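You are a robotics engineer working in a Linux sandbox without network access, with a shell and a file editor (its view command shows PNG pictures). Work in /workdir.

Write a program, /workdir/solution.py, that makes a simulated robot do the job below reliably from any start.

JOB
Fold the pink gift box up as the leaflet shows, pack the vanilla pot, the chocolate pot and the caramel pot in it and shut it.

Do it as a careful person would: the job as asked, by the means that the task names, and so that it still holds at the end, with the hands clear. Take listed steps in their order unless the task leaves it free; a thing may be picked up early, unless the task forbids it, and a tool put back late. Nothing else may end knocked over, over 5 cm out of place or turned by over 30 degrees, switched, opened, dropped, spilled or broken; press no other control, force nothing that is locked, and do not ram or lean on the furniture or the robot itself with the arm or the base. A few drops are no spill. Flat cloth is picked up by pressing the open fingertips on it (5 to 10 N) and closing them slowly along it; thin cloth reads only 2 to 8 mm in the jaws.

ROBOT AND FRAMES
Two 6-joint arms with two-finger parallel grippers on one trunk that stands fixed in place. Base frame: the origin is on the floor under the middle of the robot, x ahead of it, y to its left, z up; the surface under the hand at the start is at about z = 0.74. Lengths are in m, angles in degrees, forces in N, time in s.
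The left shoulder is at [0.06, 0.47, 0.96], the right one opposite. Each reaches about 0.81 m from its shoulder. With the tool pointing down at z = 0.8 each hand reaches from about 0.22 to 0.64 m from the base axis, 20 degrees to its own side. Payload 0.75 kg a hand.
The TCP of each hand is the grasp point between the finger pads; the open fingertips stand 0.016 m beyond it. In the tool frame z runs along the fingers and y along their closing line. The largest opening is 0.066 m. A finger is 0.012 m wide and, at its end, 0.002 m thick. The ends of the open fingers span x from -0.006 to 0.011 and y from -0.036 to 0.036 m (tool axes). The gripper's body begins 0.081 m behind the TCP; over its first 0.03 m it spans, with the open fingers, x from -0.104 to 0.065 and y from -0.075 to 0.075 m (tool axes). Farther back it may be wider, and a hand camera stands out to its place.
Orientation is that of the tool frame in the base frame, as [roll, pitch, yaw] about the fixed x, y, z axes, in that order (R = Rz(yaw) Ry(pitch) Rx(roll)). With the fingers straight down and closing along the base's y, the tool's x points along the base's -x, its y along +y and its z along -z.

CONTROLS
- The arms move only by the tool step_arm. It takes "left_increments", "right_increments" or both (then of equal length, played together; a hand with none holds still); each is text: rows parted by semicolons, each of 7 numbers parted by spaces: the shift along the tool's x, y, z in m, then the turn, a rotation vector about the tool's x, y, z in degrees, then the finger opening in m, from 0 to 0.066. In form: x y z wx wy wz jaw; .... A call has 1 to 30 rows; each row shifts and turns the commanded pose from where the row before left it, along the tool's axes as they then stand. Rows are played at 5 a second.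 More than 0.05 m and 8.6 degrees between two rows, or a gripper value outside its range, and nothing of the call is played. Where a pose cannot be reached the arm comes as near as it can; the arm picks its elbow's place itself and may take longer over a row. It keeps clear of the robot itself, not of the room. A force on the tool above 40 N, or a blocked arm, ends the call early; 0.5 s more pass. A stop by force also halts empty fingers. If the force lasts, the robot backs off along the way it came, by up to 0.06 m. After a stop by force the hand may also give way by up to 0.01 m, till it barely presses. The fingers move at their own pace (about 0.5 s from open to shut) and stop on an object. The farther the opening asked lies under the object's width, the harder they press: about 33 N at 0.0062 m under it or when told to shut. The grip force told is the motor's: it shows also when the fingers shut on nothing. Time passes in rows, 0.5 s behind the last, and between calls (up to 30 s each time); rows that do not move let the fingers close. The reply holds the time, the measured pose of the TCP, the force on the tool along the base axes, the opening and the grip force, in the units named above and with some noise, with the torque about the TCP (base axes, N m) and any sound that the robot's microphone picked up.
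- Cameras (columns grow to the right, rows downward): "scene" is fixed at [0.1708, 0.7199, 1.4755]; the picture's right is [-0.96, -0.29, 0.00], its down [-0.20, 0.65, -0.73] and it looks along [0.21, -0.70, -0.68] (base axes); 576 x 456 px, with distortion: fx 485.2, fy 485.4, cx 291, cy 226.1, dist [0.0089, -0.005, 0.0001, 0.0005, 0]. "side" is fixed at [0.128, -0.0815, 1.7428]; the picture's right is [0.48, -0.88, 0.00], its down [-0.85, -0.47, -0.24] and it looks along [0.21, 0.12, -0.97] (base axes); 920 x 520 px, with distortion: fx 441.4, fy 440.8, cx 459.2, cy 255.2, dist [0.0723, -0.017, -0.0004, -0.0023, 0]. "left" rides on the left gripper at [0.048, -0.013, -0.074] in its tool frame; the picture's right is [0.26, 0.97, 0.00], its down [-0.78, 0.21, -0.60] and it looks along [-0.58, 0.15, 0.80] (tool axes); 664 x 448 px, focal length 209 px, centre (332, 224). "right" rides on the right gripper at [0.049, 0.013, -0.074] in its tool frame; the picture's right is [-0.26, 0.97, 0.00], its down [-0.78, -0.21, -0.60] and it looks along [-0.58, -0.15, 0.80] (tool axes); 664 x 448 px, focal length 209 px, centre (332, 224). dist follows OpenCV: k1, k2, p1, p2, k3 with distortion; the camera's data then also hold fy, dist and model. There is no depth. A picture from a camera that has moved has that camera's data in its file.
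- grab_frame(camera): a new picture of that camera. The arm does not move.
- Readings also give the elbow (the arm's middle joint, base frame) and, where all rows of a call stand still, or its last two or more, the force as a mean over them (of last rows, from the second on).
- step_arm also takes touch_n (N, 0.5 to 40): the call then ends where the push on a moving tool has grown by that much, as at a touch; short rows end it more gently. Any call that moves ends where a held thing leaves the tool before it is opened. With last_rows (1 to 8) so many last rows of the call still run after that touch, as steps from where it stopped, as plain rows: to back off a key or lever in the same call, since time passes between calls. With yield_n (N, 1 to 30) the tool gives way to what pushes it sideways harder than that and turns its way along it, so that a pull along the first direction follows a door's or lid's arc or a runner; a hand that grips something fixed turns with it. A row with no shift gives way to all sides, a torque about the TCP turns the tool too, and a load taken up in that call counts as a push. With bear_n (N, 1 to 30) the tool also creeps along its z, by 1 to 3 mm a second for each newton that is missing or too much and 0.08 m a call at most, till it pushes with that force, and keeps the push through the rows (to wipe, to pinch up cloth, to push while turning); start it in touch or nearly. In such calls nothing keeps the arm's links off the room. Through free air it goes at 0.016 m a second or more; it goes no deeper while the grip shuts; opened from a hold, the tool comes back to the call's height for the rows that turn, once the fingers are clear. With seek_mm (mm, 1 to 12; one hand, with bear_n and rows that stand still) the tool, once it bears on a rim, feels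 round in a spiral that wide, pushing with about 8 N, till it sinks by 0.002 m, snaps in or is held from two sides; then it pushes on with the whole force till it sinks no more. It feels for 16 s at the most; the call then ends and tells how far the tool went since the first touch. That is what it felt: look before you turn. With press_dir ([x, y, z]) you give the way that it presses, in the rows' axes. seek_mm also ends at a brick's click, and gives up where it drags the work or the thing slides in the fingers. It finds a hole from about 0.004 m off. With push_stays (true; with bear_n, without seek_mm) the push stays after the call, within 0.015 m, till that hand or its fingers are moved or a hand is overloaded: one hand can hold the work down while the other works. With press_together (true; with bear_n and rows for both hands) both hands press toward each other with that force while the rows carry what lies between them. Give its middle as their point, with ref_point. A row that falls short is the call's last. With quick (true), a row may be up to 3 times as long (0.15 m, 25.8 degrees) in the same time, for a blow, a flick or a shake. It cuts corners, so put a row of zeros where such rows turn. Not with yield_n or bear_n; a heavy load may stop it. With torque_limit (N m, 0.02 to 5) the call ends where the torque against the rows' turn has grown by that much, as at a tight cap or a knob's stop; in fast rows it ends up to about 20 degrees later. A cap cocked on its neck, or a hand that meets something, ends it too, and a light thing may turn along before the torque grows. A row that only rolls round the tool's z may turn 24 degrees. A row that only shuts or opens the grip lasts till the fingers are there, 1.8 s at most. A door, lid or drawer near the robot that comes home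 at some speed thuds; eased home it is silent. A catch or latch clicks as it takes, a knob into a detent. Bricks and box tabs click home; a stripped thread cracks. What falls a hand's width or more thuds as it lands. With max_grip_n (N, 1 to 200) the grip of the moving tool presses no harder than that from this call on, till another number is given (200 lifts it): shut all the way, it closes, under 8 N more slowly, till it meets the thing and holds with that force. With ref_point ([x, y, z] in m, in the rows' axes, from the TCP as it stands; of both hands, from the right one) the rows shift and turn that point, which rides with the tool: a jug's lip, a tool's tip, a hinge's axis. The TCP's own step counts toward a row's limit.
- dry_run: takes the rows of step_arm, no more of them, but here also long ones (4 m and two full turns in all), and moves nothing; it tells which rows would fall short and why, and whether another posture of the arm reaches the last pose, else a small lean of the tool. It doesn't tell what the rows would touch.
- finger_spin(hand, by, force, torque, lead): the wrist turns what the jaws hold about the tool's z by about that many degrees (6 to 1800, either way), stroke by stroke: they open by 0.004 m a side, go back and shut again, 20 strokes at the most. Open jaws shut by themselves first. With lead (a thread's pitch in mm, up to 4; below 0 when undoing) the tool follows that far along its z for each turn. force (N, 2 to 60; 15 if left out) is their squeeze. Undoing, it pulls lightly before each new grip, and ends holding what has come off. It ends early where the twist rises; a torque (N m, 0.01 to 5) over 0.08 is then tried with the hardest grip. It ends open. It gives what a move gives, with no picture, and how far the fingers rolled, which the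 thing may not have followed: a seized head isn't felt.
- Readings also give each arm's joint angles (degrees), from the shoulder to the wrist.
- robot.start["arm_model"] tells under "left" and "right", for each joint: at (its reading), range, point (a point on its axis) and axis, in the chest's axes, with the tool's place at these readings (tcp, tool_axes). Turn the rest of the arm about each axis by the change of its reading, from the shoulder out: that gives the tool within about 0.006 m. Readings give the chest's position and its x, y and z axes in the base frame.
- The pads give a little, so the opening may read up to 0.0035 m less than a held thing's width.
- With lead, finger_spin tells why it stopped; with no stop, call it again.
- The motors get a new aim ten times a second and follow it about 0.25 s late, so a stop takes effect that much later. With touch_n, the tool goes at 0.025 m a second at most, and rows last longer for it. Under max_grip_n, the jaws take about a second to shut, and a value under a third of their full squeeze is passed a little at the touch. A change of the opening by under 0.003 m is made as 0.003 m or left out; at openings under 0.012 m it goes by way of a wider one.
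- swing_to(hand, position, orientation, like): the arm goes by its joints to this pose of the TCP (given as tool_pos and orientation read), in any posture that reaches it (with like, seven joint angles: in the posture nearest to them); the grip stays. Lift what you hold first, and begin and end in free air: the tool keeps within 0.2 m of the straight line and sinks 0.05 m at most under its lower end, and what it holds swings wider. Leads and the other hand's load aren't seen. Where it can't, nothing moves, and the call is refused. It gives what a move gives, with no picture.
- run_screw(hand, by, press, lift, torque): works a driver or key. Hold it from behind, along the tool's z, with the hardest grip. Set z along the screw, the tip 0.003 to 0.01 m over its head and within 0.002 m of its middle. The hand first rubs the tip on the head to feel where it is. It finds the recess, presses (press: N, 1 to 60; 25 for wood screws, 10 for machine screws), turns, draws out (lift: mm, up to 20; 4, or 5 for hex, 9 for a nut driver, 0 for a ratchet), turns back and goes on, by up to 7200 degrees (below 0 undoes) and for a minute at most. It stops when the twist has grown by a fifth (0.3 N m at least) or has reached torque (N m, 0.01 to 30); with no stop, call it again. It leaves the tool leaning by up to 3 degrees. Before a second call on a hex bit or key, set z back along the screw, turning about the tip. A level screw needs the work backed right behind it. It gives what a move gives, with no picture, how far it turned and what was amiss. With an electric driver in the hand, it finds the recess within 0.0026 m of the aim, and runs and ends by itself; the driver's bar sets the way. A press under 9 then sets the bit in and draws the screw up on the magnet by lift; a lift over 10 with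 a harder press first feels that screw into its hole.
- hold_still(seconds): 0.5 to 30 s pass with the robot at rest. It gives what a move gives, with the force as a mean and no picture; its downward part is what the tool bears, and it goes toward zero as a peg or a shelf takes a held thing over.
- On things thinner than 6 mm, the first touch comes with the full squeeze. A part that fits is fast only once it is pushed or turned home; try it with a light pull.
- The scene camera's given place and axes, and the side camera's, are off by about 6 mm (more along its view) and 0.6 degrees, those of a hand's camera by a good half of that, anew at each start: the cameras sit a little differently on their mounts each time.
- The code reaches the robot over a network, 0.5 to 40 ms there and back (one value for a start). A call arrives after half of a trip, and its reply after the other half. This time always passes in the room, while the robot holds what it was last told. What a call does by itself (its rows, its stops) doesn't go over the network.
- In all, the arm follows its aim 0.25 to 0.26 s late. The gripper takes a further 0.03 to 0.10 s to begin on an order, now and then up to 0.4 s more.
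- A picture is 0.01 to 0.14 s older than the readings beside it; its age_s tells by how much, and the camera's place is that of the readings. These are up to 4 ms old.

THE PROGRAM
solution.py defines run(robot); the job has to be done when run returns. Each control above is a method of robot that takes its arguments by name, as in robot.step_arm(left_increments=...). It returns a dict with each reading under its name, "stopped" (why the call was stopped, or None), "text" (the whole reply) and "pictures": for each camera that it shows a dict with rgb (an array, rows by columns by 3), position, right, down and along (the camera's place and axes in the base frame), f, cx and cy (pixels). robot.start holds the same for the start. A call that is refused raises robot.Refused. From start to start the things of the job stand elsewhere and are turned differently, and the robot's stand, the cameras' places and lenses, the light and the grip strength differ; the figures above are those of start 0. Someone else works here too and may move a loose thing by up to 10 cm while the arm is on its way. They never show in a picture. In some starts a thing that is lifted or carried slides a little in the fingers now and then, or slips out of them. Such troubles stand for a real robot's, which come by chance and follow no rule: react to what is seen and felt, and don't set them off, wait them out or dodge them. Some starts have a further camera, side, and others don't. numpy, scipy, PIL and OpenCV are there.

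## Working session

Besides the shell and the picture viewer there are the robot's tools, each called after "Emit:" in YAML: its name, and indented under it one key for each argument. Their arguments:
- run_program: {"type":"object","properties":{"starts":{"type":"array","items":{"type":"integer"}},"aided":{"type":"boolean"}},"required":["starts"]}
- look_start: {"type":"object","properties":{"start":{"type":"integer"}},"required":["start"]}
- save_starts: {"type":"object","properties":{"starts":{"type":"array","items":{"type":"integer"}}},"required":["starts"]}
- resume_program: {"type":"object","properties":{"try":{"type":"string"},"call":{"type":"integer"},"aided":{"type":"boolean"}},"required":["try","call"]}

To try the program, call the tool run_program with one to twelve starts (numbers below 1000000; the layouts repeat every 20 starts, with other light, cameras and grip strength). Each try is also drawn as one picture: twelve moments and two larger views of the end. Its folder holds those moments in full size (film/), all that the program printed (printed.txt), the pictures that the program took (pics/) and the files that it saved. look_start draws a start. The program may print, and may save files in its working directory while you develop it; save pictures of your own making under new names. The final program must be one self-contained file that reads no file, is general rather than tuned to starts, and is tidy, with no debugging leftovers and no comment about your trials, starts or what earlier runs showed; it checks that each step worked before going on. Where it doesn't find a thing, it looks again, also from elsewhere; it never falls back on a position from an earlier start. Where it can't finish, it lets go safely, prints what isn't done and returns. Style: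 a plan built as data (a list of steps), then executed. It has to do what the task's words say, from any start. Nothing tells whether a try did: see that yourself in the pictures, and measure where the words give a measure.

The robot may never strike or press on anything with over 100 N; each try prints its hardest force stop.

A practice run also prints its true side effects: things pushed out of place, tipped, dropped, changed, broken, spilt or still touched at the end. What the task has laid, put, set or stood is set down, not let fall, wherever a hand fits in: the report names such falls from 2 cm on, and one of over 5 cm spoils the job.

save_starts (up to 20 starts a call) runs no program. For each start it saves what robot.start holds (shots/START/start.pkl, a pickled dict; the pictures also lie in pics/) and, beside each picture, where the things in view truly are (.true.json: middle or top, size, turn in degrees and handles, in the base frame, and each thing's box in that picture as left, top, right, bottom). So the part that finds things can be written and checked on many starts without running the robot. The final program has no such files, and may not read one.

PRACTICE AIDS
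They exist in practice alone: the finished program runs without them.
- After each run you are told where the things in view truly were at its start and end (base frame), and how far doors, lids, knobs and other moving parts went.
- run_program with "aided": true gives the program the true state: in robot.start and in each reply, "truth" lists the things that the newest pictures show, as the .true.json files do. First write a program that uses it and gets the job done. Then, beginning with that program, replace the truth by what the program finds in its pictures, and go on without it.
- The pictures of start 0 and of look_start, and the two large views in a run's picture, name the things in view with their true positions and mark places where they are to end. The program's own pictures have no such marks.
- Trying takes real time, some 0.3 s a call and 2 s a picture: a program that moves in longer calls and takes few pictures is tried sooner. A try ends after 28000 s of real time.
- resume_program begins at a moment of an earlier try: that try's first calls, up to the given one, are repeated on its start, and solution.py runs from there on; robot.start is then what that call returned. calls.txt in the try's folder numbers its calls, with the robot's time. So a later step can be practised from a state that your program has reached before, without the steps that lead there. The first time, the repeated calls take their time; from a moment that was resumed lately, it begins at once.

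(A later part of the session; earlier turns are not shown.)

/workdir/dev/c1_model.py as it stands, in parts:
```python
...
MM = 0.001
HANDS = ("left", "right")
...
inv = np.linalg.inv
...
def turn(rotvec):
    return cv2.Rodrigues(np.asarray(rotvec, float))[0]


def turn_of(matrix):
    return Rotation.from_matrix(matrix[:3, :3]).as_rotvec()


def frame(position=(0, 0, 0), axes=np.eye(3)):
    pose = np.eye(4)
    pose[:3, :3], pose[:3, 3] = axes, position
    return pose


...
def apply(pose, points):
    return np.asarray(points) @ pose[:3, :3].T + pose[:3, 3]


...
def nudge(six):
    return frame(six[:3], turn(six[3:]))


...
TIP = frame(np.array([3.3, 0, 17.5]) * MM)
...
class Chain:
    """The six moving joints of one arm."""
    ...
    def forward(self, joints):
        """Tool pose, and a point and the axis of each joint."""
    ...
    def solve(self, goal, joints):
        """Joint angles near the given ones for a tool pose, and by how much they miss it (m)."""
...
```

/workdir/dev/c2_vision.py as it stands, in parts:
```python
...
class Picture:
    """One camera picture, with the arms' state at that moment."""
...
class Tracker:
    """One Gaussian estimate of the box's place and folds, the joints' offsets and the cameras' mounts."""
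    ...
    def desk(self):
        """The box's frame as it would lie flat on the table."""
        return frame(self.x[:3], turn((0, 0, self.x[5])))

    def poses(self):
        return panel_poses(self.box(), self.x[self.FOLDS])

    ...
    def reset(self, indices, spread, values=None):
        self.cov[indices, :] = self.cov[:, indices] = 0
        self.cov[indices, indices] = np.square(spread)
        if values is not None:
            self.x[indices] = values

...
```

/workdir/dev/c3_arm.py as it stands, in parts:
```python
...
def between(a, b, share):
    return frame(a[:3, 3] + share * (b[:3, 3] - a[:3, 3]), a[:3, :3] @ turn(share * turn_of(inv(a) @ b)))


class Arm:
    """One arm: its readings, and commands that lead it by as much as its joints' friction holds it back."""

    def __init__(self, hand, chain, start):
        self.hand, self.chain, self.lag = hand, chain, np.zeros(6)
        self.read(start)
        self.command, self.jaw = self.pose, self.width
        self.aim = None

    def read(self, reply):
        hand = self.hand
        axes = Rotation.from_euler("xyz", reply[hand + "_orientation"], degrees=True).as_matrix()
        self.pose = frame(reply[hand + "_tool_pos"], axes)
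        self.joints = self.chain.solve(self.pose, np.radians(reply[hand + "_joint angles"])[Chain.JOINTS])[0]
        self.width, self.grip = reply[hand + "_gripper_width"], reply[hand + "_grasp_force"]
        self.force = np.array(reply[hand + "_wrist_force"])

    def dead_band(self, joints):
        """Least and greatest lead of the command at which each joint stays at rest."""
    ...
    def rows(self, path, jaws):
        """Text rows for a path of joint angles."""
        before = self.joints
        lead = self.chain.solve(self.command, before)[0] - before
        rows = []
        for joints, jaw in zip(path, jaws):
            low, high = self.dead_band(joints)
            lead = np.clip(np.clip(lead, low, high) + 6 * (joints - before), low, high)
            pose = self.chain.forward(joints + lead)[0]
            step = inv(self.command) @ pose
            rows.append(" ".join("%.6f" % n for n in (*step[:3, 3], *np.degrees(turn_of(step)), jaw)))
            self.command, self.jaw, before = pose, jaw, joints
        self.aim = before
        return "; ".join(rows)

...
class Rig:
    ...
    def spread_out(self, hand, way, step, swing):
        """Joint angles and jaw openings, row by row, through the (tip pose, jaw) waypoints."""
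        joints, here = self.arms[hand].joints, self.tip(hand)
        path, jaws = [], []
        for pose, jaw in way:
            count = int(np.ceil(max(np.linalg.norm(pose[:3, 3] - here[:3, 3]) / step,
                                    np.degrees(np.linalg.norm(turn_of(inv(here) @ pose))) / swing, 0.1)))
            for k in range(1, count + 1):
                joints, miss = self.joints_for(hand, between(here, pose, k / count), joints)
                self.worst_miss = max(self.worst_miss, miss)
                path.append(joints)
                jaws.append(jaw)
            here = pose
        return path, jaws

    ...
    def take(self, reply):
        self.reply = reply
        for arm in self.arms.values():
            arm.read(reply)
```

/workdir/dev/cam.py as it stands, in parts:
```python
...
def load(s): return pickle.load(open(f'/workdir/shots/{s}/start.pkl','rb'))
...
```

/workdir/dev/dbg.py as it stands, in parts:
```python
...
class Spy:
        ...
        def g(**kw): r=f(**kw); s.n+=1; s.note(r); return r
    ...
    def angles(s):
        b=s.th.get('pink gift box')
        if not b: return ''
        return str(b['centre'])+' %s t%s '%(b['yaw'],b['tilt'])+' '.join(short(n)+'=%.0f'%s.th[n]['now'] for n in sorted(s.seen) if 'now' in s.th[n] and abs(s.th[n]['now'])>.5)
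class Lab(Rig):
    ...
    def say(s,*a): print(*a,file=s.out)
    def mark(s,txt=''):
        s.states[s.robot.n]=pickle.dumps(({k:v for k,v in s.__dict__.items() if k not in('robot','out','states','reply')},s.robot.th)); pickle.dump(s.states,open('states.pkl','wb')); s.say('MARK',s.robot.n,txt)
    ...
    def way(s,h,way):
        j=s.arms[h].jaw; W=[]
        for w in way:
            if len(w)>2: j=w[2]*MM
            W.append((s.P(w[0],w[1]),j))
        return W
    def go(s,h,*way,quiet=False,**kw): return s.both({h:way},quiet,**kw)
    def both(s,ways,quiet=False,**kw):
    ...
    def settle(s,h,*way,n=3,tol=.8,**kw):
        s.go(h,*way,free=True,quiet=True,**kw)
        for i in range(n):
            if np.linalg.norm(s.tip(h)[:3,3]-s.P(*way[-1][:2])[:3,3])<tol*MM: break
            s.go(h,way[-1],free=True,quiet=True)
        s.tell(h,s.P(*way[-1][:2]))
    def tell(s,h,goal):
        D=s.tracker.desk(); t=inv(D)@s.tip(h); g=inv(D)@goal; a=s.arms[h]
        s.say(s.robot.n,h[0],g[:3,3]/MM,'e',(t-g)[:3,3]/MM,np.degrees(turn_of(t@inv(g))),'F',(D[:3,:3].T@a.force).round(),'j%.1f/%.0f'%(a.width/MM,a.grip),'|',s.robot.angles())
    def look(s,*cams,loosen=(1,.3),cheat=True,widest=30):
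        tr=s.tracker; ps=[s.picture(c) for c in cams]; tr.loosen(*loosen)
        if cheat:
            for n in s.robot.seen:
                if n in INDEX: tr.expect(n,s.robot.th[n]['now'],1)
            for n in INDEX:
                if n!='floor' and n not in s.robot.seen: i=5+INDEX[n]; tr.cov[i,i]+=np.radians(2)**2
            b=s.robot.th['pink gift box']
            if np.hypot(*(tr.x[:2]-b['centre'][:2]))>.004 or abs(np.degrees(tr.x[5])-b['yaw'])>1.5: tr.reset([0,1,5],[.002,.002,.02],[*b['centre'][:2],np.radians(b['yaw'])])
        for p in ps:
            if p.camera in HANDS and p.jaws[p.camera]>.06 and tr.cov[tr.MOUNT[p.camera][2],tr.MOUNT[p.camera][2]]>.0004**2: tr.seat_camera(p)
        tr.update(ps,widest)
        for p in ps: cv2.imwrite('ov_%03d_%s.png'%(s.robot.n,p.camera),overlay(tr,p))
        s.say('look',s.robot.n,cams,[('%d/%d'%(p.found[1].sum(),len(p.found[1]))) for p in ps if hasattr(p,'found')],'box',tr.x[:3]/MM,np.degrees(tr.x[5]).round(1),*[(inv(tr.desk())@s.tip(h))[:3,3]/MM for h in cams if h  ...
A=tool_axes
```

View /workdir/dev/t.png

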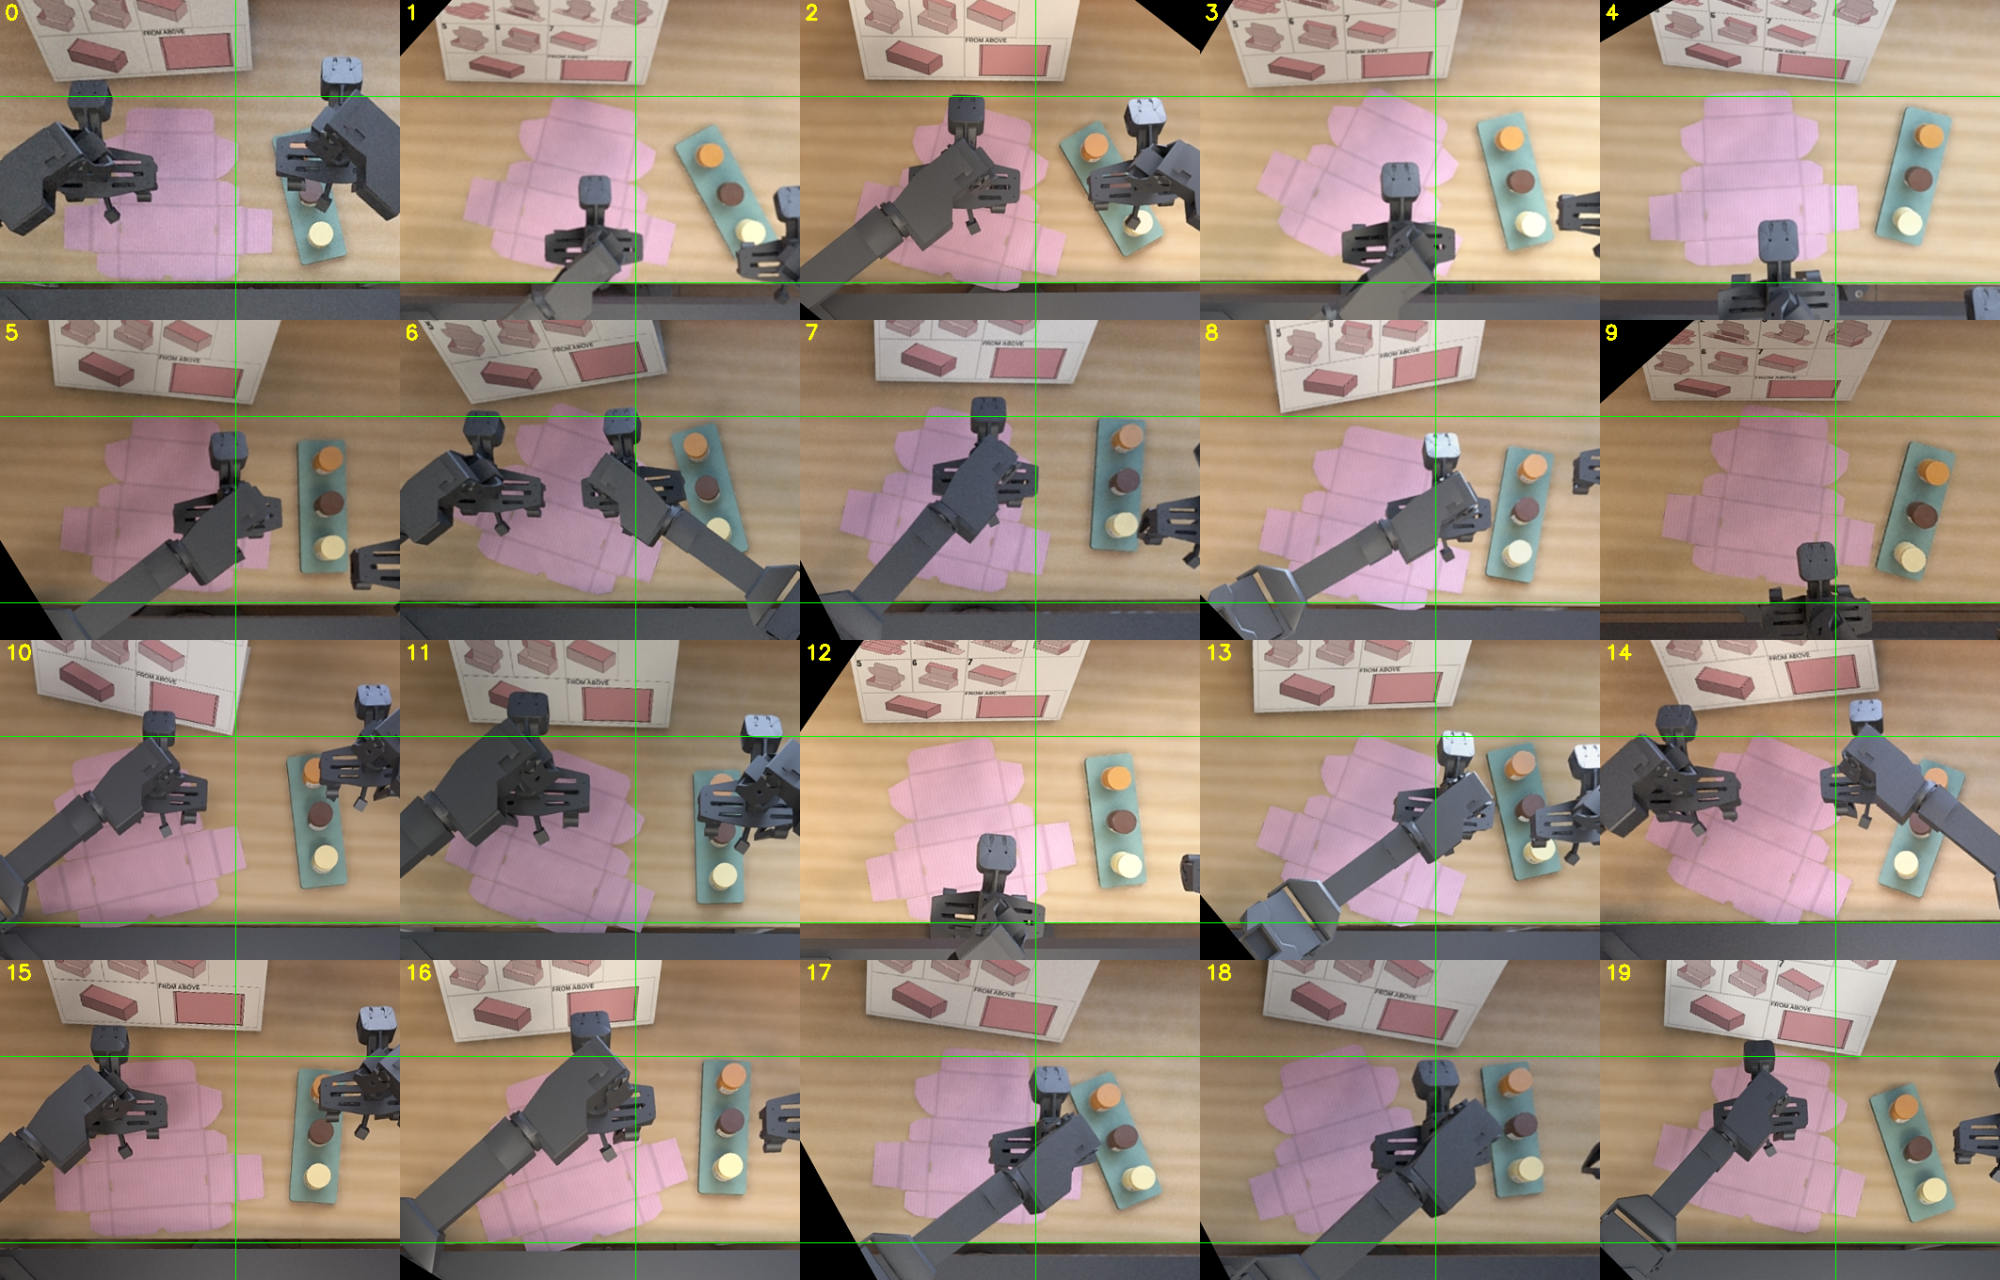

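```bash
cd /workdir; python3 - <<'E'
import sys,pickle; sys.path.insert(0,'dev')
from c3_arm import *
np.set_printoptions(suppress=True,linewidth=200,precision=3)
model,data=pickle.load(open('runs/007_start0/data.pkl','rb'))
for h in HANDS:
    ch=Chain(model[h],frame((0,0,.96)))
    X=[];Y=[]
    for tag,cmd,r in data[1:]:
        pose=frame(r[h+'_tool_pos'],Rotation.from_euler('xyz',r[h+'_orientation'],degrees=True).as_matrix())
        q=ch.solve(pose,np.radians(r[h+'_joint angles'])[Chain.JOINTS])[0]
        qc,m=ch.solve(cmd[h],q)
        if m>1e-3: continue
        T,p,a=ch.forward(q); J=np.c_[np.cross(a,T[:3,3]-p),a]
        X.append(qc-q); Y.append(-J@np.r_[r[h+'_wrist_force'],r[h+'_torque']])
    X=np.array(X);Y=np.array(Y)
    for j in range(6):
        c=np.polyfit(X[:,j],Y[:,j],1); print(h,j,c,np.corrcoef(X[:,j],Y[:,j])[0,1].round(2),np.degrees(X[:,j].std()).round(2),Y[:,j].std().round(2),np.percentile(Y[:,j],[3,97]))
E
```

```text
left 0 [15.658  0.036] 0.17 0.2 0.33 [-0.562  0.558]
left 1 [ 7.562 -0.135] 0.13 0.46 0.48 [-0.934  0.821]
left 2 [203.557   0.465] 0.92 0.4 1.53 [-2.382  2.096]
left 3 [2.095 0.028] 0.06 0.28 0.16 [-0.314  0.3  ]
left 4 [-45.233  -0.007] -0.25 0.27 0.86 [-1.398  1.401]
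left 5 [-0.302  0.   ] -0.05 0.37 0.04 [-0.063  0.06 ]
right 0 [24.851  0.067] 0.1 0.14 0.59 [-0.931  1.033]
right 1 [31.051 -0.139] 0.5 0.69 0.75 [-1.425  1.335]
right 2 [203.554  -0.98 ] 0.87 0.44 1.8 [-2.776  2.51 ]
right 3 [-0.554  0.002] -0.03 0.53 0.16 [-0.244  0.276]
right 4 [-65.11   -0.154] -0.35 0.33 1.07 [-1.722  1.68 ]
right 5 [-0.579 -0.001] -0.14 0.56 0.04 [-0.068  0.073]
```

```bash
cd /workdir; cat > solution.py <<'E'
import sys; sys.path.insert(0,'/workdir/dev')
from dbg import *
def run(robot):
    b=Lab(robot); rng=np.random.default_rng(0); data=[]
    for h,u,v,lu in (('left',-290,20,0),('right',190,100,20)):
        R=A(0,lu,0)
        b.settle(h,([u,v,30],R,0))
        b.go(h,([u,v,0],R),step=.004)
        a=b.arms[h]; q0=a.joints.copy()
        for k in range(40):
            T,p,ax=a.chain.forward(q0); J=np.cross(ax,(T@TIP)[:3,3]-p)
            f=np.r_[rng.uniform(-.5,.5,2),-1]*rng.uniform(5,22)
            lo,hi=a.dead_band(q0)
            q=q0+(lo+hi)/2+J@f/np.array([150,300,300,60,100,50])+rng.normal(size=6)*.004
            pose=a.chain.forward(q)[0]; st=inv(a.command)@pose; a.command=pose
            b.take(robot.step_arm(**{h+'_increments':" ".join("%.6f" % n for n in (*st[:3, 3], *np.degrees(turn_of(st)), 0))+'; 0 0 0 0 0 0 0'*2}))
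            if b.reply['stopped']: a.command=a.pose; b.say('stop'); continue
            T,p,ax=a.chain.forward(a.joints); J=np.c_[np.cross(ax,T[:3,3]-p),ax]
            data.append((h,q-a.joints-(lo+hi)/2,-J@np.r_[a.force,b.reply[h+'_torque']],a.joints-q0,(T@TIP)[:3,3],a.force,f))
        b.go(h,([u,v,100],R))
    pickle.dump(data,open('data.pkl','wb'))
E
```

```text
(no output)
```

Emit:
run_program:
  starts: [0]
  aided: true

```text
start 0: the program crashed; ended at 110 s after 92 calls; force stops 0; side effects: none; picture: runs/011_start0/film.png
truly, at the start (base frame, m): pink gift box middle [0.31, 0.139, 0.741], turned -91.0 degrees; vanilla pot middle [0.292, -0.182, 0.771], turned -89.0 degrees; pink gift box inside top [0.314, 0.139, 0.742], turned -91.0 degrees; chocolate pot middle [0.379, -0.161, 0.771], turned -77.0 degrees; caramel pot middle [0.467, -0.141, 0.771], turned -65.0 degrees; pink gift box back wall middle [0.389, 0.137, 0.741], turned to -0.0 degrees (shut 90.0, open 0.0); pink gift box front wall middle [0.231, 0.14, 0.741], turned to 0.0 degrees (shut 90.0, open 0.0); pink gift box left outer wall middle [0.312, 0.273, 0.741], turned to -0.0 degrees (shut 90.0, open 0.0); pink gift box left back ear middle [0.39, 0.263, 0.741], turned to 0.0 degrees (shut 90.0, open 0.0); pink gift box left front ear middle [0.235, 0.266, 0.741], turned to -0.0 degrees (shut 90.0, open 0.0); pink gift box right outer wall middle [0.307, 0.005, 0.741], turned to -0.0 degrees (shut 90.0, open 0.0); pink gift box lid middle [0.467, 0.136, 0.741], turned to -0.0 degrees (shut 90.0, open 0.0); pink gift box left wall top middle [0.313, 0.303, 0.741], turned to -0.0 degrees (shut 90.0, open 0.0); pink gift box right back ear middle [0.385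, 0.012, 0.741], turned to 0.0 degrees (shut 90.0, open 0.0); pink gift box right front ear middle [0.23, 0.015, 0.741], turned to -0.0 degrees (shut 90.0, open 0.0); pink gift box right wall top middle [0.307, -0.026, 0.741], turned to -0.0 degrees (shut 90.0, open 0.0)
truly, at the end (base frame, m): pink gift box middle [0.31, 0.139, 0.741], turned -91.0 degrees; vanilla pot middle [0.292, -0.182, 0.771], turned -89.0 degrees; pink gift box inside top [0.314, 0.139, 0.742], turned -91.0 degrees; chocolate pot middle [0.379, -0.161, 0.771], turned -77.0 degrees; caramel pot middle [0.467, -0.141, 0.771], turned -65.0 degrees; pink gift box right back ear middle [0.385, 0.012, 0.741], turned to 0.0 degrees (shut 90.0, open 0.0); pink gift box right lid wing middle [0.466, 0.018, 0.741], turned to 0.0 degrees (shut 90.0, open 0.0); pink gift box right inner wall middle [0.306, -0.055, 0.741], turned to -0.0 degrees (shut 90.0, open 0.0); pink gift box right wall top middle [0.307, -0.026, 0.741], turned to -0.0 degrees (shut 90.0, open 0.0); pot board middle [0.379, -0.161, 0.745], turned -77.0 degrees; pink gift box right outer wall middle [0.307, 0.005, 0.741], turned to -0.0 degrees (shut 90.0, open 0.0); pink gift box left inner wall middle [0.313, 0.333, 0.741], turned to -0.0 degrees (shut 90.0, open 0.0); pink gift box left wall top middle [0.313, 0.303, 0.741], turned to -0.0 degrees (shut 90.0, open 0.0); pink gift box right front ear middle [0.23, 0.015, 0.741], turned to -0.0 degrees (shut 90.0, open 0.0); pink gift box back wall middle [0.389, 0.137, 0.741], turned to -0.0 degrees (shut 90.0, open 0.0); pink gift box left outer wall middle [0.312, 0.273, 0.741], turned to -0.0 degrees (shut 90.0, open 0.0)
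truly, parts that move: pink gift box back wall turns from 90 (shut) to 0 (open) degrees: -0 at the start, -0 to -0 on the way, -0 at the end; pink gift box front wall turns from 90 (shut) to 0 (open) degrees: 0 at the start, 0 to 0 on the way, 0 at the end; pink gift box left outer wall turns from 90 (shut) to 0 (open) degrees: -0 at the start, -0 to -0 on the way, -0 at the end; pink gift box left back ear turns from 90 (shut) to 0 (open) degrees: 0 at the start, 0 to 0 on the way, 0 at the end; pink gift box left front ear turns from 90 (shut) to 0 (open) degrees: -0 at the start, -0 to -0 on the way, -0 at the end; pink gift box right outer wall turns from 90 (shut) to 0 (open) degrees: -0 at the start, -0 to -0 on the way, -0 at the end; pink gift box lid turns from 90 (shut) to 0 (open) degrees: -0 at the start, -0 to -0 on the way, -0 at the end; pink gift box left wall top turns from 90 (shut) to 0 (open) degrees: -0 at the start, -0 to -0 on the way, -0 at the end
Traceback (most recent call last):
  File "solution.py", line 20, in run
    b.go(h,([u,v,100],R))
    ~~~~^^^^^^^^^^^^^^^^^
  File "/workdir/dev/dbg.py", line 49, in go
    def go(s,h,*way,quiet=False,**kw): return s.both({h:way},quiet,**kw)
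                                              ~~~~~~^^^^^^^^^^^^^^^^^^^^
  File "/workdir/dev/dbg.py", line 51, in both
    W={h:s.way(h,w) for h,w in ways.items()}; ok=s.move(W,**kw)
                                                 ~~~~~~^^^^^^^^
  File "/workdir/dev/c3_arm.py", line 118, in move
    self.take(self.robot.step_arm(**rows, **options))
              ~~~~~~~~~~~~~~~~~~~^^^^^^^^^^^^^^^^^^^
  File "/workdir/dev/dbg.py", line 21, in g
    def g(**kw): r=f(**kw); s.n+=1; s.note(r); return r
                   ~^^^^^^
Refused: row 1 steps farther than a row can; nothing moved
```

```bash
cd /workdir; cat $(ls -d runs/*|tail -1)/out.txt; python3 - <<'E'
import pickle,glob,numpy as np
np.set_printoptions(suppress=True,linewidth=200,precision=2)
d=pickle.load(open(sorted(glob.glob('runs/*'))[-1]+'/data.pkl','rb'))
for h in('left','right'):
    X,Y,Q,P,F,f=(np.array([r[i] for r in d if r[0]==h]) for i in range(1,7))
    for j in range(6): print(h,j,np.polyfit(X[:,j],Y[:,j],1),np.corrcoef(X[:,j],Y[:,j])[0,1].round(2),np.degrees(X[:,j].std()).round(2),Y[:,j].std().round(2),np.degrees(Q[:,j].std()).round(2))
    print(P.std(0)*1000,np.polyfit(-f[:,2],F[:,2],1),np.polyfit(F[:,2],P[:,2]*1000,1))
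E
```

```text
4 l [-290.   20.   30.] e [0.5 0.2 0.3] [ 0.1 -0.2 -0.1] F [ 0.  3. -4.] j0.0/23 | [0.31, 0.139, 0.741] -91.0 t0 
5 l [-290.   20.    0.] e [0.7 1.2 1. ] [ 0.4 -0.2 -0.2] F [-0.  1.  2.] j0.0/23 | [0.31, 0.139, 0.741] -91.0 t0 
6 l [-290.   20.  100.] e [-3.4 -2.1 -1.8] [-0.3  0.4 -0.2] F [ 0. -1. -5.] j0.0/23 | [0.31, 0.139, 0.741] -91.0 t0 
10 r [190. 100.  30.] e [-1.8  0.5  3.2] [0.  0.2 0.3] F [-1. -0. -5.] j0.0/26 | [0.31, 0.139, 0.741] -91.0 t0 
11 r [190. 100.   0.] e [0.1 0.  1.1] [0.1 0.4 0. ] F [-1.  2.  1.] j0.0/26 | [0.31, 0.139, 0.741] -91.0 t0 Traceback (most recent call last):
  File "<stdin>", line 3, in <module>
FileNotFoundError: [Errno 2] No such file or directory: 'runs/011_start0/data.pkl'
```

```bash
cd /workdir; python3 - <<'E'
s=open('dev/c3_arm.py').read()
s=s.replace("""            step = inv(self.command) @ pose
""","""            pose = between(self.command, pose, 1 / max(1, distance(self.command, pose, 0.048, 8.4)))
            step = inv(self.command) @ pose
""")
s=s.replace("""class Arm:""",'''def distance(a, b, step, swing):
    """How many steps of that length (m) and swing (degrees) lie between two poses."""
    return max(np.linalg.norm(a[:3, 3] - b[:3, 3]) / step, np.degrees(np.linalg.norm(turn_of(inv(a) @ b))) / swing)


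class Arm:''')
s=s.replace("""            count = int(np.ceil(max(np.linalg.norm(pose[:3, 3] - here[:3, 3]) / step,
                                    np.degrees(np.linalg.norm(turn_of(inv(here) @ pose))) / swing, 0.1)))
""","""            count = int(distance(here, pose, step, swing)) + 1
""")
open('dev/c3_arm.py','w').write(s)
s=open('solution.py').read()
s=s.replace("range(40)","range(30)").replace("*.004\n","*.002\n").replace("[150,300,300,60,100,50]","[150,300,300,100,100,50]").replace("uniform(-.5,.5,2)","uniform(-.4,.4,2)")
open('solution.py','w').write(s)
E
```

```text
(no output)
```

Emit:
run_program:
  starts: [0]
  aided: true

```text
start 0: the program ran to its end; ended at 85 s after 68 calls; force stops 0; side effects: none; picture: runs/012_start0/film.png
truly, at the start (base frame, m): pink gift box middle [0.31, 0.139, 0.741], turned -91.0 degrees; vanilla pot middle [0.292, -0.182, 0.771], turned -89.0 degrees; pink gift box inside top [0.314, 0.139, 0.742], turned -91.0 degrees; chocolate pot middle [0.379, -0.161, 0.771], turned -77.0 degrees; caramel pot middle [0.467, -0.141, 0.771], turned -65.0 degrees; pink gift box back wall middle [0.389, 0.137, 0.741], turned to -0.0 degrees (shut 90.0, open 0.0); pink gift box front wall middle [0.231, 0.14, 0.741], turned to 0.0 degrees (shut 90.0, open 0.0); pink gift box left outer wall middle [0.312, 0.273, 0.741], turned to -0.0 degrees (shut 90.0, open 0.0); pink gift box left back ear middle [0.39, 0.263, 0.741], turned to 0.0 degrees (shut 90.0, open 0.0); pink gift box left front ear middle [0.235, 0.266, 0.741], turned to -0.0 degrees (shut 90.0, open 0.0); pink gift box right outer wall middle [0.307, 0.005, 0.741], turned to -0.0 degrees (shut 90.0, open 0.0); pink gift box lid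 middle [0.467, 0.136, 0.741], turned to -0.0 degrees (shut 90.0, open 0.0); pink gift box left wall top middle [0.313, 0.303, 0.741], turned to -0.0 degrees (shut 90.0, open 0.0); pink gift box right back ear middle [0.385, 0.012, 0.741], turned to 0.0 degrees (shut 90.0, open 0.0); pink gift box right front ear middle [0.23, 0.015, 0.741], turned to -0.0 degrees (shut 90.0, open 0.0); pink gift box right wall top middle [0.307, -0.026, 0.741], turned to -0.0 degrees (shut 90.0, open 0.0)
truly, at the end (base frame, m): pink gift box middle [0.31, 0.139, 0.741], turned -91.0 degrees; vanilla pot middle [0.292, -0.182, 0.771], turned -89.0 degrees; pink gift box inside top [0.314, 0.139, 0.742], turned -91.0 degrees; chocolate pot middle [0.379, -0.161, 0.771], turned -77.0 degrees; caramel pot middle [0.467, -0.141, 0.771], turned -65.0 degrees; pink gift box right back ear middle [0.385, 0.012, 0.741], turned to 0.0 degrees (shut 90.0, open 0.0); pink gift box right lid wing middle [0.466, 0.018, 0.741], turned to 0.0 degrees (shut 90.0, open 0.0); pink gift box left inner wall middle [0.313, 0.333, 0.741], turned to -0.0 degrees (shut 90.0, open 0.0); pot board middle [0.379, -0.161, 0.745], turned -77.0 degrees; pink gift box right inner wall middle [0.306, -0.055, 0.741], turned to -0.0 degrees (shut 90.0, open 0.0); pink gift box right wall top middle [0.307, -0.026, 0.741], turned to -0.0 degrees (shut 90.0, open 0.0); pink gift box right outer wall middle [0.307, 0.005, 0.741], turned to -0.0 degrees (shut 90.0, open 0.0); pink gift box left wall top middle [0.313, 0.303, 0.741], turned to -0.0 degrees (shut 90.0, open 0.0); pink gift box left outer wall middle [0.312, 0.273, 0.741], turned to -0.0 degrees (shut 90.0, open 0.0); pink gift box left back ear middle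 [0.39, 0.263, 0.741], turned to 0.0 degrees (shut 90.0, open 0.0); pink gift box left front ear middle [0.235, 0.266, 0.741], turned to -0.0 degrees (shut 90.0, open 0.0)
truly, parts that move: pink gift box back wall turns from 90 (shut) to 0 (open) degrees: -0 at the start, -0 to -0 on the way, -0 at the end; pink gift box front wall turns from 90 (shut) to 0 (open) degrees: 0 at the start, 0 to 0 on the way, 0 at the end; pink gift box left outer wall turns from 90 (shut) to 0 (open) degrees: -0 at the start, -0 to -0 on the way, -0 at the end; pink gift box left back ear turns from 90 (shut) to 0 (open) degrees: 0 at the start, 0 to 0 on the way, 0 at the end; pink gift box left front ear turns from 90 (shut) to 0 (open) degrees: -0 at the start, -0 to -0 on the way, -0 at the end; pink gift box right outer wall turns from 90 (shut) to 0 (open) degrees: -0 at the start, -0 to -0 on the way, -0 at the end; pink gift box lid turns from 90 (shut) to 0 (open) degrees: -0 at the start, -0 to -0 on the way, -0 at the end; pink gift box left wall top turns from 90 (shut) to 0 (open) degrees: -0 at the start, -0 to -0 on the way, -0 at the end
```

```bash
cd /workdir; cat $(ls -d runs/*|tail -1)/out.txt; python3 - <<'E'
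import pickle,glob,numpy as np
np.set_printoptions(suppress=True,linewidth=200,precision=2)
d=pickle.load(open(sorted(glob.glob('runs/*'))[-1]+'/data.pkl','rb'))
for h in('left','right'):
    X,Y,Q,P,F,f=(np.array([r[i] for r in d if r[0]==h]) for i in range(1,7))
    for j in range(6): print(h,j,np.polyfit(X[:,j],Y[:,j],1),np.corrcoef(X[:,j],Y[:,j])[0,1].round(2),np.degrees(X[:,j].std()).round(2),Y[:,j].std().round(2),np.degrees(Q[:,j].std()).round(2))
    print(P.std(0)*1000,np.polyfit(-f[:,2],F[:,2],1),np.polyfit(F[:,2],P[:,2]*1000,1))
E
```

```text
3 l [-290.   20.   30.] e [-0.2 -0.5  0.4] [0.2 0.1 0.1] F [ 1.  5. -4.] j0.0/23 | [0.31, 0.139, 0.741] -91.0 t0 
4 l [-290.   20.    0.] e [ 0.6 -0.2  0.6] [ 0.1 -0.1 -0.1] F [-1. -5.  3.] j0.0/23 | [0.31, 0.139, 0.741] -91.0 t0 
5 l [-290.   20.  100.] e [-1.6 -0.8 -1.6] [-0.2  0.2 -0.1] F [-0. -1. -6.] j0.0/23 | [0.31, 0.139, 0.741] -91.0 t0 
6 r [190. 100.  30.] e [ 0.2 -0.2  0.4] [-0.1 -0.3 -0.1] F [ 5. -5.  3.] j0.0/26 | [0.31, 0.139, 0.741] -91.0 t0 
7 r [190. 100.   0.] e [ 2.2 -2.5 -1.8] [-0.6 -0.4 -0. ] F [ 5. -4.  4.] j0.0/26 | [0.31, 0.139, 0.741] -91.0 t0 
8 r [190. 100. 100.] e [ 0.5 -1.5 -0.2] [-0.2  0.2  0.3] F [ 0.  0. -5.] j0.0/25 | [0.31, 0.139, 0.741] -91.0 t0 
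left 0 [33.45  0.07] 0.53 0.15 0.17 0.26
left 1 [150.3   -0.23] 0.8 0.29 0.95 0.17
left 2 [240.92  -1.44] 0.87 0.29 1.38 0.1
left 3 [1.22 0.03] 0.05 0.21 0.09 0.24
left 4 [104.57  -0.03] 0.82 0.26 0.58 0.28
left 5 [ 3.86 -0.  ] 0.39 0.29 0.05 0.28
[1.66 1.49 0.86] [ 0.4  -4.89] [  0.01 739.19]
right 0 [69.99  0.08] 0.92 0.63 0.84 0.3
right 1 [208.45  -0.23] 0.86 0.48 2.03 0.07
right 2 [308.91  -1.21] 0.85 0.33 2.06 0.15
right 3 [35.31  0.03] 0.62 0.26 0.26 0.17
right 4 [124.27   0.26] 0.81 0.38 1.01 0.27
right 5 [ 4.02 -0.03] 0.34 0.25 0.05 0.28
[2.91 1.6  0.38] [ 0.72 -2.1 ] [ -0.05 739.95]
```

```bash
cd /workdir; cat > dev/c3_arm.py <<'E'
from c2_vision import *
from collections import namedtuple


# ---------------------------------------------------------------- moving

# A waypoint: the true pose of the fingertips' middle, the opening, and the force (N) to bear down with.
Spot = namedtuple("Spot", "pose jaw press", defaults=(None, 0.0))
JOINT_STIFFNESS = np.array([75, 240, 300, 50, 140, 10])


def tool_axes(yaw=0.0, lean_u=0.0, lean_v=0.0):
    """Tool axes in the box frame. At yaw 0 the jaws close along u with the camera in front;
    the leans (degrees) tip the gripper's body toward +u and +v."""
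    return turn(np.radians([-lean_v, lean_u, 0.0])) @ turn((0, 0, np.radians(yaw + 90))) @ np.diag([-1.0, 1, -1])


def between(a, b, share):
    return frame(a[:3, 3] + share * (b[:3, 3] - a[:3, 3]), a[:3, :3] @ turn(share * turn_of(inv(a) @ b)))


def distance(a, b, step, swing):
    """How many steps of that length (m) and swing (degrees) lie between two poses."""
    return max(np.linalg.norm(a[:3, 3] - b[:3, 3]) / step, np.degrees(np.linalg.norm(turn_of(inv(a) @ b))) / swing)


class Arm:
    """One arm: its readings, and commands that lead it by as much as its joints' friction holds it back."""

    def __init__(self, hand, chain, start):
        self.hand, self.chain, self.lag = hand, chain, np.zeros(6)
        self.read(start)
        self.command, self.jaw, self.press, self.aim = self.pose, self.width, 0.0, self.joints

    def read(self, reply):
        hand = self.hand
        axes = Rotation.from_euler("xyz", reply[hand + "_orientation"], degrees=True).as_matrix()
        self.pose = frame(reply[hand + "_tool_pos"], axes)
        self.joints = self.chain.solve(self.pose, np.radians(reply[hand + "_joint angles"])[Chain.JOINTS])[0]
        self.width, self.grip = reply[hand + "_gripper_width"], reply[hand + "_grasp_force"]
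        self.force = np.array(reply[hand + "_wrist_force"])

    def dead_band(self, joints):
        """Least and greatest lead of the command at which each joint stays at rest."""
        tool, points, axes = self.chain.forward(joints)
        masses = [(0.35 * points[1] + 0.65 * points[2], 0.9, 2), ((points[2] + points[3]) / 2, 0.32, 3),
                  ((points[3] + points[4]) / 2, 0.41, 4), ((points[4] + points[5]) / 2, 0.12, 5),
                  (apply(tool, (-0.02, 0, -0.105)), 0.95, 6)]
        shoulder, elbow = (sum(m * np.cross(c - points[j], (0, 0, -9.81)) @ axes[j] for c, m, k in masses if j < k)
                           for j in (1, 2))
        low = [-0.12, 0.53 - 0.21 * shoulder, -1.95 + 0.37 * elbow, -0.2, -0.25, -0.22]
        high = [0.12, 0.78 - 0.05 * shoulder, -1.1 + 0.41 * elbow, 0.2, 0.25, 0.22]
        return np.radians(low) + self.lag, np.radians(high) + self.lag

    def give(self, joints, press):
        """How far the joints yield when the fingertips bear down with that force."""
        tool, points, axes = self.chain.forward(joints)
        return -press * np.cross(axes, (tool @ TIP)[:3, 3] - points)[:, 2] / JOINT_STIFFNESS

    def rows(self, path):
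        """Text rows for a path of (joint angles, jaw, press)."""
        before = self.joints + self.give(self.joints, self.press)
        lead = self.chain.solve(self.command, before)[0] - before
        rows = []
        for self.aim, self.jaw, self.press in path:
            joints = self.aim + self.give(self.aim, self.press)
            low, high = self.dead_band(joints)
            lead = np.clip(np.clip(lead, low, high) + 6 * (joints - before), low, high)
            pose = self.chain.forward(joints + lead)[0]
            pose = between(self.command, pose, 1 / max(1, distance(self.command, pose, 0.048, 8.4)))
            step = inv(self.command) @ pose
            rows.append(" ".join("%.6f" % n for n in (*step[:3, 3], *np.degrees(turn_of(step)), self.jaw)))
            self.command, before = pose, joints
        return "; ".join(rows)

    def learn(self):
        """After a free move: what is left of the error is the joints' sag in this posture."""
        self.lag = np.clip(self.lag + 0.7 * (self.aim - self.joints), -0.025, 0.025)


class Rig:
    """The robot, moved in terms of where its fingertips truly are."""

    def __init__(self, robot):
        self.robot, start = robot, robot.start
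        chest = frame(start["chest position"], np.transpose(start["chest axes"]))
        self.chains = {h: Chain(start["arm_model"][h], chest) for h in HANDS}
        self.arms = {h: Arm(h, self.chains[h], start) for h in HANDS}
        self.tracker = Tracker(self.chains)
        self.fixed = [name for name in ("scene", "side") if name in start["pictures"]]
        self.reply = start

    def picture(self, camera, reply=None):
        data = (reply or self.robot.grab_frame(camera=camera))["pictures"][camera]
        return Picture(camera, data, {h: a.joints for h, a in self.arms.items()},
                       {h: a.width for h, a in self.arms.items()})

    def tip(self, hand):
        """True pose of the point midway between the fingertips."""
        return self.tracker.tool(hand, self.arms[hand].joints) @ TIP

    def joints_for(self, hand, tip, near):
        tracker = self.tracker
        offsets = tracker.x[tracker.OFFSETS[hand]]
        joints, miss = self.chains[hand].solve(tip @ inv(TIP) @ inv(nudge(tracker.x[tracker.PLAY[hand]])), near + offsets)
        return joints - offsets, miss

    def spread_out(self, hand, way, step, swing):
        """Joint angles, opening and press, row by row, through the waypoints."""
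        arm, path = self.arms[hand], []
        joints, here = arm.joints, Spot(self.tip(hand), arm.jaw, arm.press)
        for spot in way:
            spot = spot._replace(jaw=here.jaw if spot.jaw is None else spot.jaw)
            count = int(max(distance(here.pose, spot.pose, step, swing), abs(spot.press - here.press) / 6)) + 1
            for share in np.arange(1, count + 1) / count:
                joints, miss = self.joints_for(hand, between(here.pose, spot.pose, share), joints)
                self.worst_miss = max(self.worst_miss, miss)
                path.append((joints, spot.jaw, here.press + share * (spot.press - here.press)))
            here = spot
        return path

    def move(self, ways, step=25 * MM, swing=5.5, free=False, **options):
        """Play the hands' waypoints together. False if the robot stopped on the way."""
        self.worst_miss = 0
        paths = {hand: self.spread_out(hand, way, step, swing) for hand, way in ways.items()}
        count = max(len(path) for path in paths.values())
        for path in paths.values():
            path += path[-1:] * (count - len(path))
        for first in range(0, count, 30):
            rows = {hand + "_increments": self.arms[hand].rows(path[first:first + 30]) for hand, path in paths.items()}
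            self.take(self.robot.step_arm(**rows, **options))
            if self.reply["stopped"]:
                for arm in self.arms.values():
                    arm.command, arm.press = arm.pose, 0.0
                return False
        if free:
            for hand in ways:
                self.arms[hand].learn()
        return True

    def take(self, reply):
        self.reply = reply
        for arm in self.arms.values():
            arm.read(reply)
E
python3 - <<'E'
s=open('/workdir/dev/dbg.py').read()
s=s.replace("""        j=s.arms[h].jaw; W=[]
        for w in way:
            if len(w)>2: j=w[2]*MM
            W.append((s.P(w[0],w[1]),j))
        return W
""","""        return [w if isinstance(w,Spot) else Spot(s.P(w[0],w[1]),None if len(w)<3 or w[2] is None else w[2]*MM,w[3] if len(w)>3 else 0) for w in way]
""")
s=s.replace("""        s.go(h,*way,free=True,quiet=True,**kw)
        for i in range(n):
            if np.linalg.norm(s.tip(h)[:3,3]-s.P(*way[-1][:2])[:3,3])<tol*MM: break
            s.go(h,way[-1],free=True,quiet=True)
        s.tell(h,s.P(*way[-1][:2]))
""","""        way=s.way(h,way); s.go(h,*way,free=True,quiet=True,**kw)
        for i in range(n):
            if np.linalg.norm(s.tip(h)[:3,3]-way[-1].pose[:3,3])<tol*MM: break
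            s.go(h,way[-1],free=True,quiet=True)
        else: s.tell(h,way[-1].pose)
""")
s=s.replace("""return str(b['centre'])+' %s t%s '%(b['yaw'],b['tilt'])""","""return '%d,%d,%d '%tuple(np.round(np.array(b['centre'])*1000))+'%d t%s '%(b['yaw'],b['tilt'])""")
s=s.replace("""s.say(s.robot.n,h[0],g[:3,3]/MM,'e',(t-g)[:3,3]/MM,np.degrees(turn_of(t@inv(g))),'F',(D[:3,:3].T@a.force).round(),""","""s.say(s.robot.n,h[0],'%.0f,%.0f,%.0f'%tuple(g[:3,3]/MM),'e %.1f,%.1f,%.1f'%tuple((t-g)[:3,3]/MM),'F %.0f,%.0f,%.0f'%tuple(D[:3,:3].T@a.force),""")
s=s.replace("""s.say('look',s.robot.n,cams,[('%d/%d'%(p.found[1].sum(),len(p.found[1]))) for p in ps if hasattr(p,'found')],'box',tr.x[:3]/MM,np.degrees(tr.x[5]).round(1),*[(inv(tr.desk())@s.tip(h))[:3,3]/MM for h in cams if h in HANDS],'|',s.robot.angles())""",
"""s.say('look',s.robot.n,*[(p.camera+' %d/%d'%(p.found[1].sum(),len(p.found[1]))) for p in ps if hasattr(p,'found')],'box %.1f,%.1f,%.1f'%tuple(tr.x[:3]/MM),np.degrees(tr.x[5]).round(1),*['%.1f,%.1f,%.1f'%tuple((inv(tr.desk())@s.tip(h))[:3,3]/MM) for h in cams if h in HANDS],'|',s.robot.angles())""")
open('/workdir/dev/dbg.py','w').write(s)
E
cat > dev/sk.py <<'E'
from dbg import *
L,R_='left','right'
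cos=lambda a:np.cos(np.radians(a)); sin=lambda a:np.sin(np.radians(a))
def drag(b,x=.340,y=.155,yaw=-90):
    P={L:([-185,15,0],A(0,0,5)),R_:([185,15,0],A(0,15,10))}
    up=lambda h,w,j=0,f=0:(np.add(P[h][0],(0,0,w)),P[h][1],j,f)
    b.both({h:[up(h,100,66)] for h in P},free=True,quiet=True)
    b.look(L,R_)
    b.both({h:[up(h,15)] for h in P},free=True,quiet=True)
    b.both({h:[up(h,12)] for h in P},free=True,quiet=True)
    b.both({h:[up(h,1.5),up(h,1.5,0,7)] for h in P},step=.006)
    tr=b.tracker; D=tr.desk(); G=frame((x,y,D[2,3]),turn((0,0,np.radians(yaw))))
    n=int(distance(D,G,.006,2))+1
    b.both({h:[Spot(between(D,G,k/n)@frame(np.add(P[h][0],(0,0,1.5))*MM,P[h][1]),0,7) for k in range(1,n+1)] for h in P})
    tr.reset([0,1,5],[.003,.003,.03],[x,y,np.radians(yaw)])
    b.both({h:[up(h,1.5),up(h,15),up(h,100,66)] for h in P},quiet=True)
    b.look(L,R_)
def stroke(b,h,at,out,yaw,ell,th,roll,d=4,grip=8,press=9,cam=True):
    at=np.array([*at,1.5]); out=np.array([*out,0.]); up=np.array([0,0,1.])
    def S(W,a=0,lift=0,jaw=None,f=0):
        y=out*cos(a)+up*sin(a)
        return (at-out*(d+2.5)+y*(2.5+W/2)+lift*up,A(yaw,-a*out[0],-a*out[1]),W if jaw is None else jaw,f)
    Wc=d+ell*cos(th)-.105*ell*sin(th); Wo=min(66,max(Wc,d)+14); a0=-1 if th<3 else 0
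    b.settle(h,S(Wo,a0,max(ell*sin(th)+10,15)))
    b.go(h,S(Wo,a0),S(Wo,a0,f=press),step=.008)
    j=0 if th>50 else Wc-10
    b.go(h,S(d+2 if th>50 else Wc,a0,jaw=j,f=press),max_grip_n=grip)
    W=b.arms[h].width/MM
    b.go(h,*[S(W,a,jaw=j,f=press) for a in np.linspace(0,roll,int(roll/4)+1)[1:]])
    W=b.arms[h].width/MM
    Wo=min(66,W+20)
    b.go(h,S(W,roll,jaw=Wo),S(Wo,roll,2),S(Wo,0,4),S(Wo,0,75,jaw=66))
    b.look(h,loosen=(4,2))
E
cat > solution.py <<'E'
import sys; sys.path.insert(0,'/workdir/dev')
from sk import *
def run(robot):
    b=Lab(robot)
    drag(b); b.mark()
    b.go(R_,([250,0,200],A(0,15,0)),quiet=True)
    b.settle(L,([-50,-60,90],A(-90,0,0)));b.look(L)
    for k in range(5):
        th=b.robot.th['front']['now']
        if th>86: break
        stroke(b,L,(-50,-51),(0,-1),-90,55.8,th,40 if th<50 else 28,d=4 if th<20 else 8)
        b.mark()
E
```

```text
(no output)
```

Emit:
run_program:
  starts: [0]
  aided: true

```text
start 0: the program ran to its end; ended at 79 s after 54 calls; force stops 0; side effects: none; picture: runs/013_start0/film.png
truly, at the start (base frame, m): pink gift box middle [0.31, 0.139, 0.741], turned -91.0 degrees; vanilla pot middle [0.292, -0.182, 0.771], turned -89.0 degrees; pink gift box inside top [0.314, 0.139, 0.742], turned -91.0 degrees; chocolate pot middle [0.379, -0.161, 0.771], turned -77.0 degrees; caramel pot middle [0.467, -0.141, 0.771], turned -65.0 degrees; pink gift box back wall middle [0.389, 0.137, 0.741], turned to -0.0 degrees (shut 90.0, open 0.0); pink gift box front wall middle [0.231, 0.14, 0.741], turned to 0.0 degrees (shut 90.0, open 0.0); pink gift box left outer wall middle [0.312, 0.273, 0.741], turned to -0.0 degrees (shut 90.0, open 0.0); pink gift box left back ear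 middle [0.39, 0.263, 0.741], turned to 0.0 degrees (shut 90.0, open 0.0); pink gift box left front ear middle [0.235, 0.266, 0.741], turned to -0.0 degrees (shut 90.0, open 0.0); pink gift box right outer wall middle [0.307, 0.005, 0.741], turned to -0.0 degrees (shut 90.0, open 0.0); pink gift box lid middle [0.467, 0.136, 0.741], turned to -0.0 degrees (shut 90.0, open 0.0); pink gift box left wall top middle [0.313, 0.303, 0.741], turned to -0.0 degrees (shut 90.0, open 0.0); pink gift box right back ear middle [0.385, 0.012, 0.741], turned to 0.0 degrees (shut 90.0, open 0.0); pink gift box right front ear middle [0.23, 0.015, 0.741], turned to -0.0 degrees (shut 90.0, open 0.0); pink gift box right wall top middle [0.307, -0.026, 0.741], turned to -0.0 degrees (shut 90.0, open 0.0)
truly, at the end (base frame, m): pink gift box middle [0.373, 0.143, 0.741], turned -92.0 degrees; vanilla pot middle [0.292, -0.182, 0.771], turned -89.0 degrees; pink gift box inside top [0.377, 0.143, 0.742], turned -92.0 degrees; chocolate pot middle [0.379, -0.161, 0.771], turned -77.0 degrees; caramel pot middle [0.467, -0.141, 0.771], turned -65.0 degrees; pink gift box front wall middle [0.299, 0.145, 0.756], turned to 32.1 degrees (shut 90.0, open 0.0); pink gift box left front ear middle [0.303, 0.271, 0.755], turned to 0.0 degrees (shut 90.0, open 0.0); pink gift box left outer wall middle [0.377, 0.277, 0.741], turned to 0.3 degrees (shut 90.0, open 0.0); pink gift box left wall top middle [0.378, 0.307, 0.741], turned to -0.1 degrees (shut 90.0, open 0.0); pink gift box right front ear middle [0.296, 0.02, 0.755], turned to 0.1 degrees (shut 90.0, open 0.0); pink gift box left inner wall middle [0.379, 0.337, 0.741], turned to 0.1 degrees (shut 90.0, open 0.0); pink gift box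 back wall middle [0.452, 0.141, 0.741], turned to -0.0 degrees (shut 90.0, open 0.0); pink gift box left back ear middle [0.454, 0.267, 0.741], turned to 0.4 degrees (shut 90.0, open 0.0); pink gift box right outer wall middle [0.369, 0.009, 0.741], turned to 0.1 degrees (shut 90.0, open 0.0); pot board middle [0.379, -0.161, 0.745], turned -77.0 degrees; pink gift box right inner wall middle [0.368, -0.051, 0.741], turned to 0.0 degrees (shut 90.0, open 0.0)
truly, parts that move: pink gift box back wall turns from 90 (shut) to 0 (open) degrees: -0 at the start, -0.1 to -0 on the way, -0 at the end; pink gift box front wall turns from 90 (shut) to 0 (open) degrees: 0 at the start, 0 to 68.7 on the way, 32.1 at the end; pink gift box left outer wall turns from 90 (shut) to 0 (open) degrees: -0 at the start, -0.1 to 0.4 on the way, 0.3 at the end; pink gift box left back ear turns from 90 (shut) to 0 (open) degrees: 0 at the start, 0 to 0.4 on the way, 0.4 at the end; pink gift box left front ear turns from 90 (shut) to 0 (open) degrees: -0 at the start, -0 to -0 on the way, 0 at the end; pink gift box right outer wall turns from 90 (shut) to 0 (open) degrees: -0 at the start, -0.1 to 0.2 on the way, 0.1 at the end; pink gift box lid turns from 90 (shut) to 0 (open) degrees: -0 at the start, -0 to -0 on the way, -0 at the end; pink gift box left wall top turns from 90 (shut) to 0 (open) degrees: -0 at the start, -0.4 to -0 on the way, -0.1 at the end
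```

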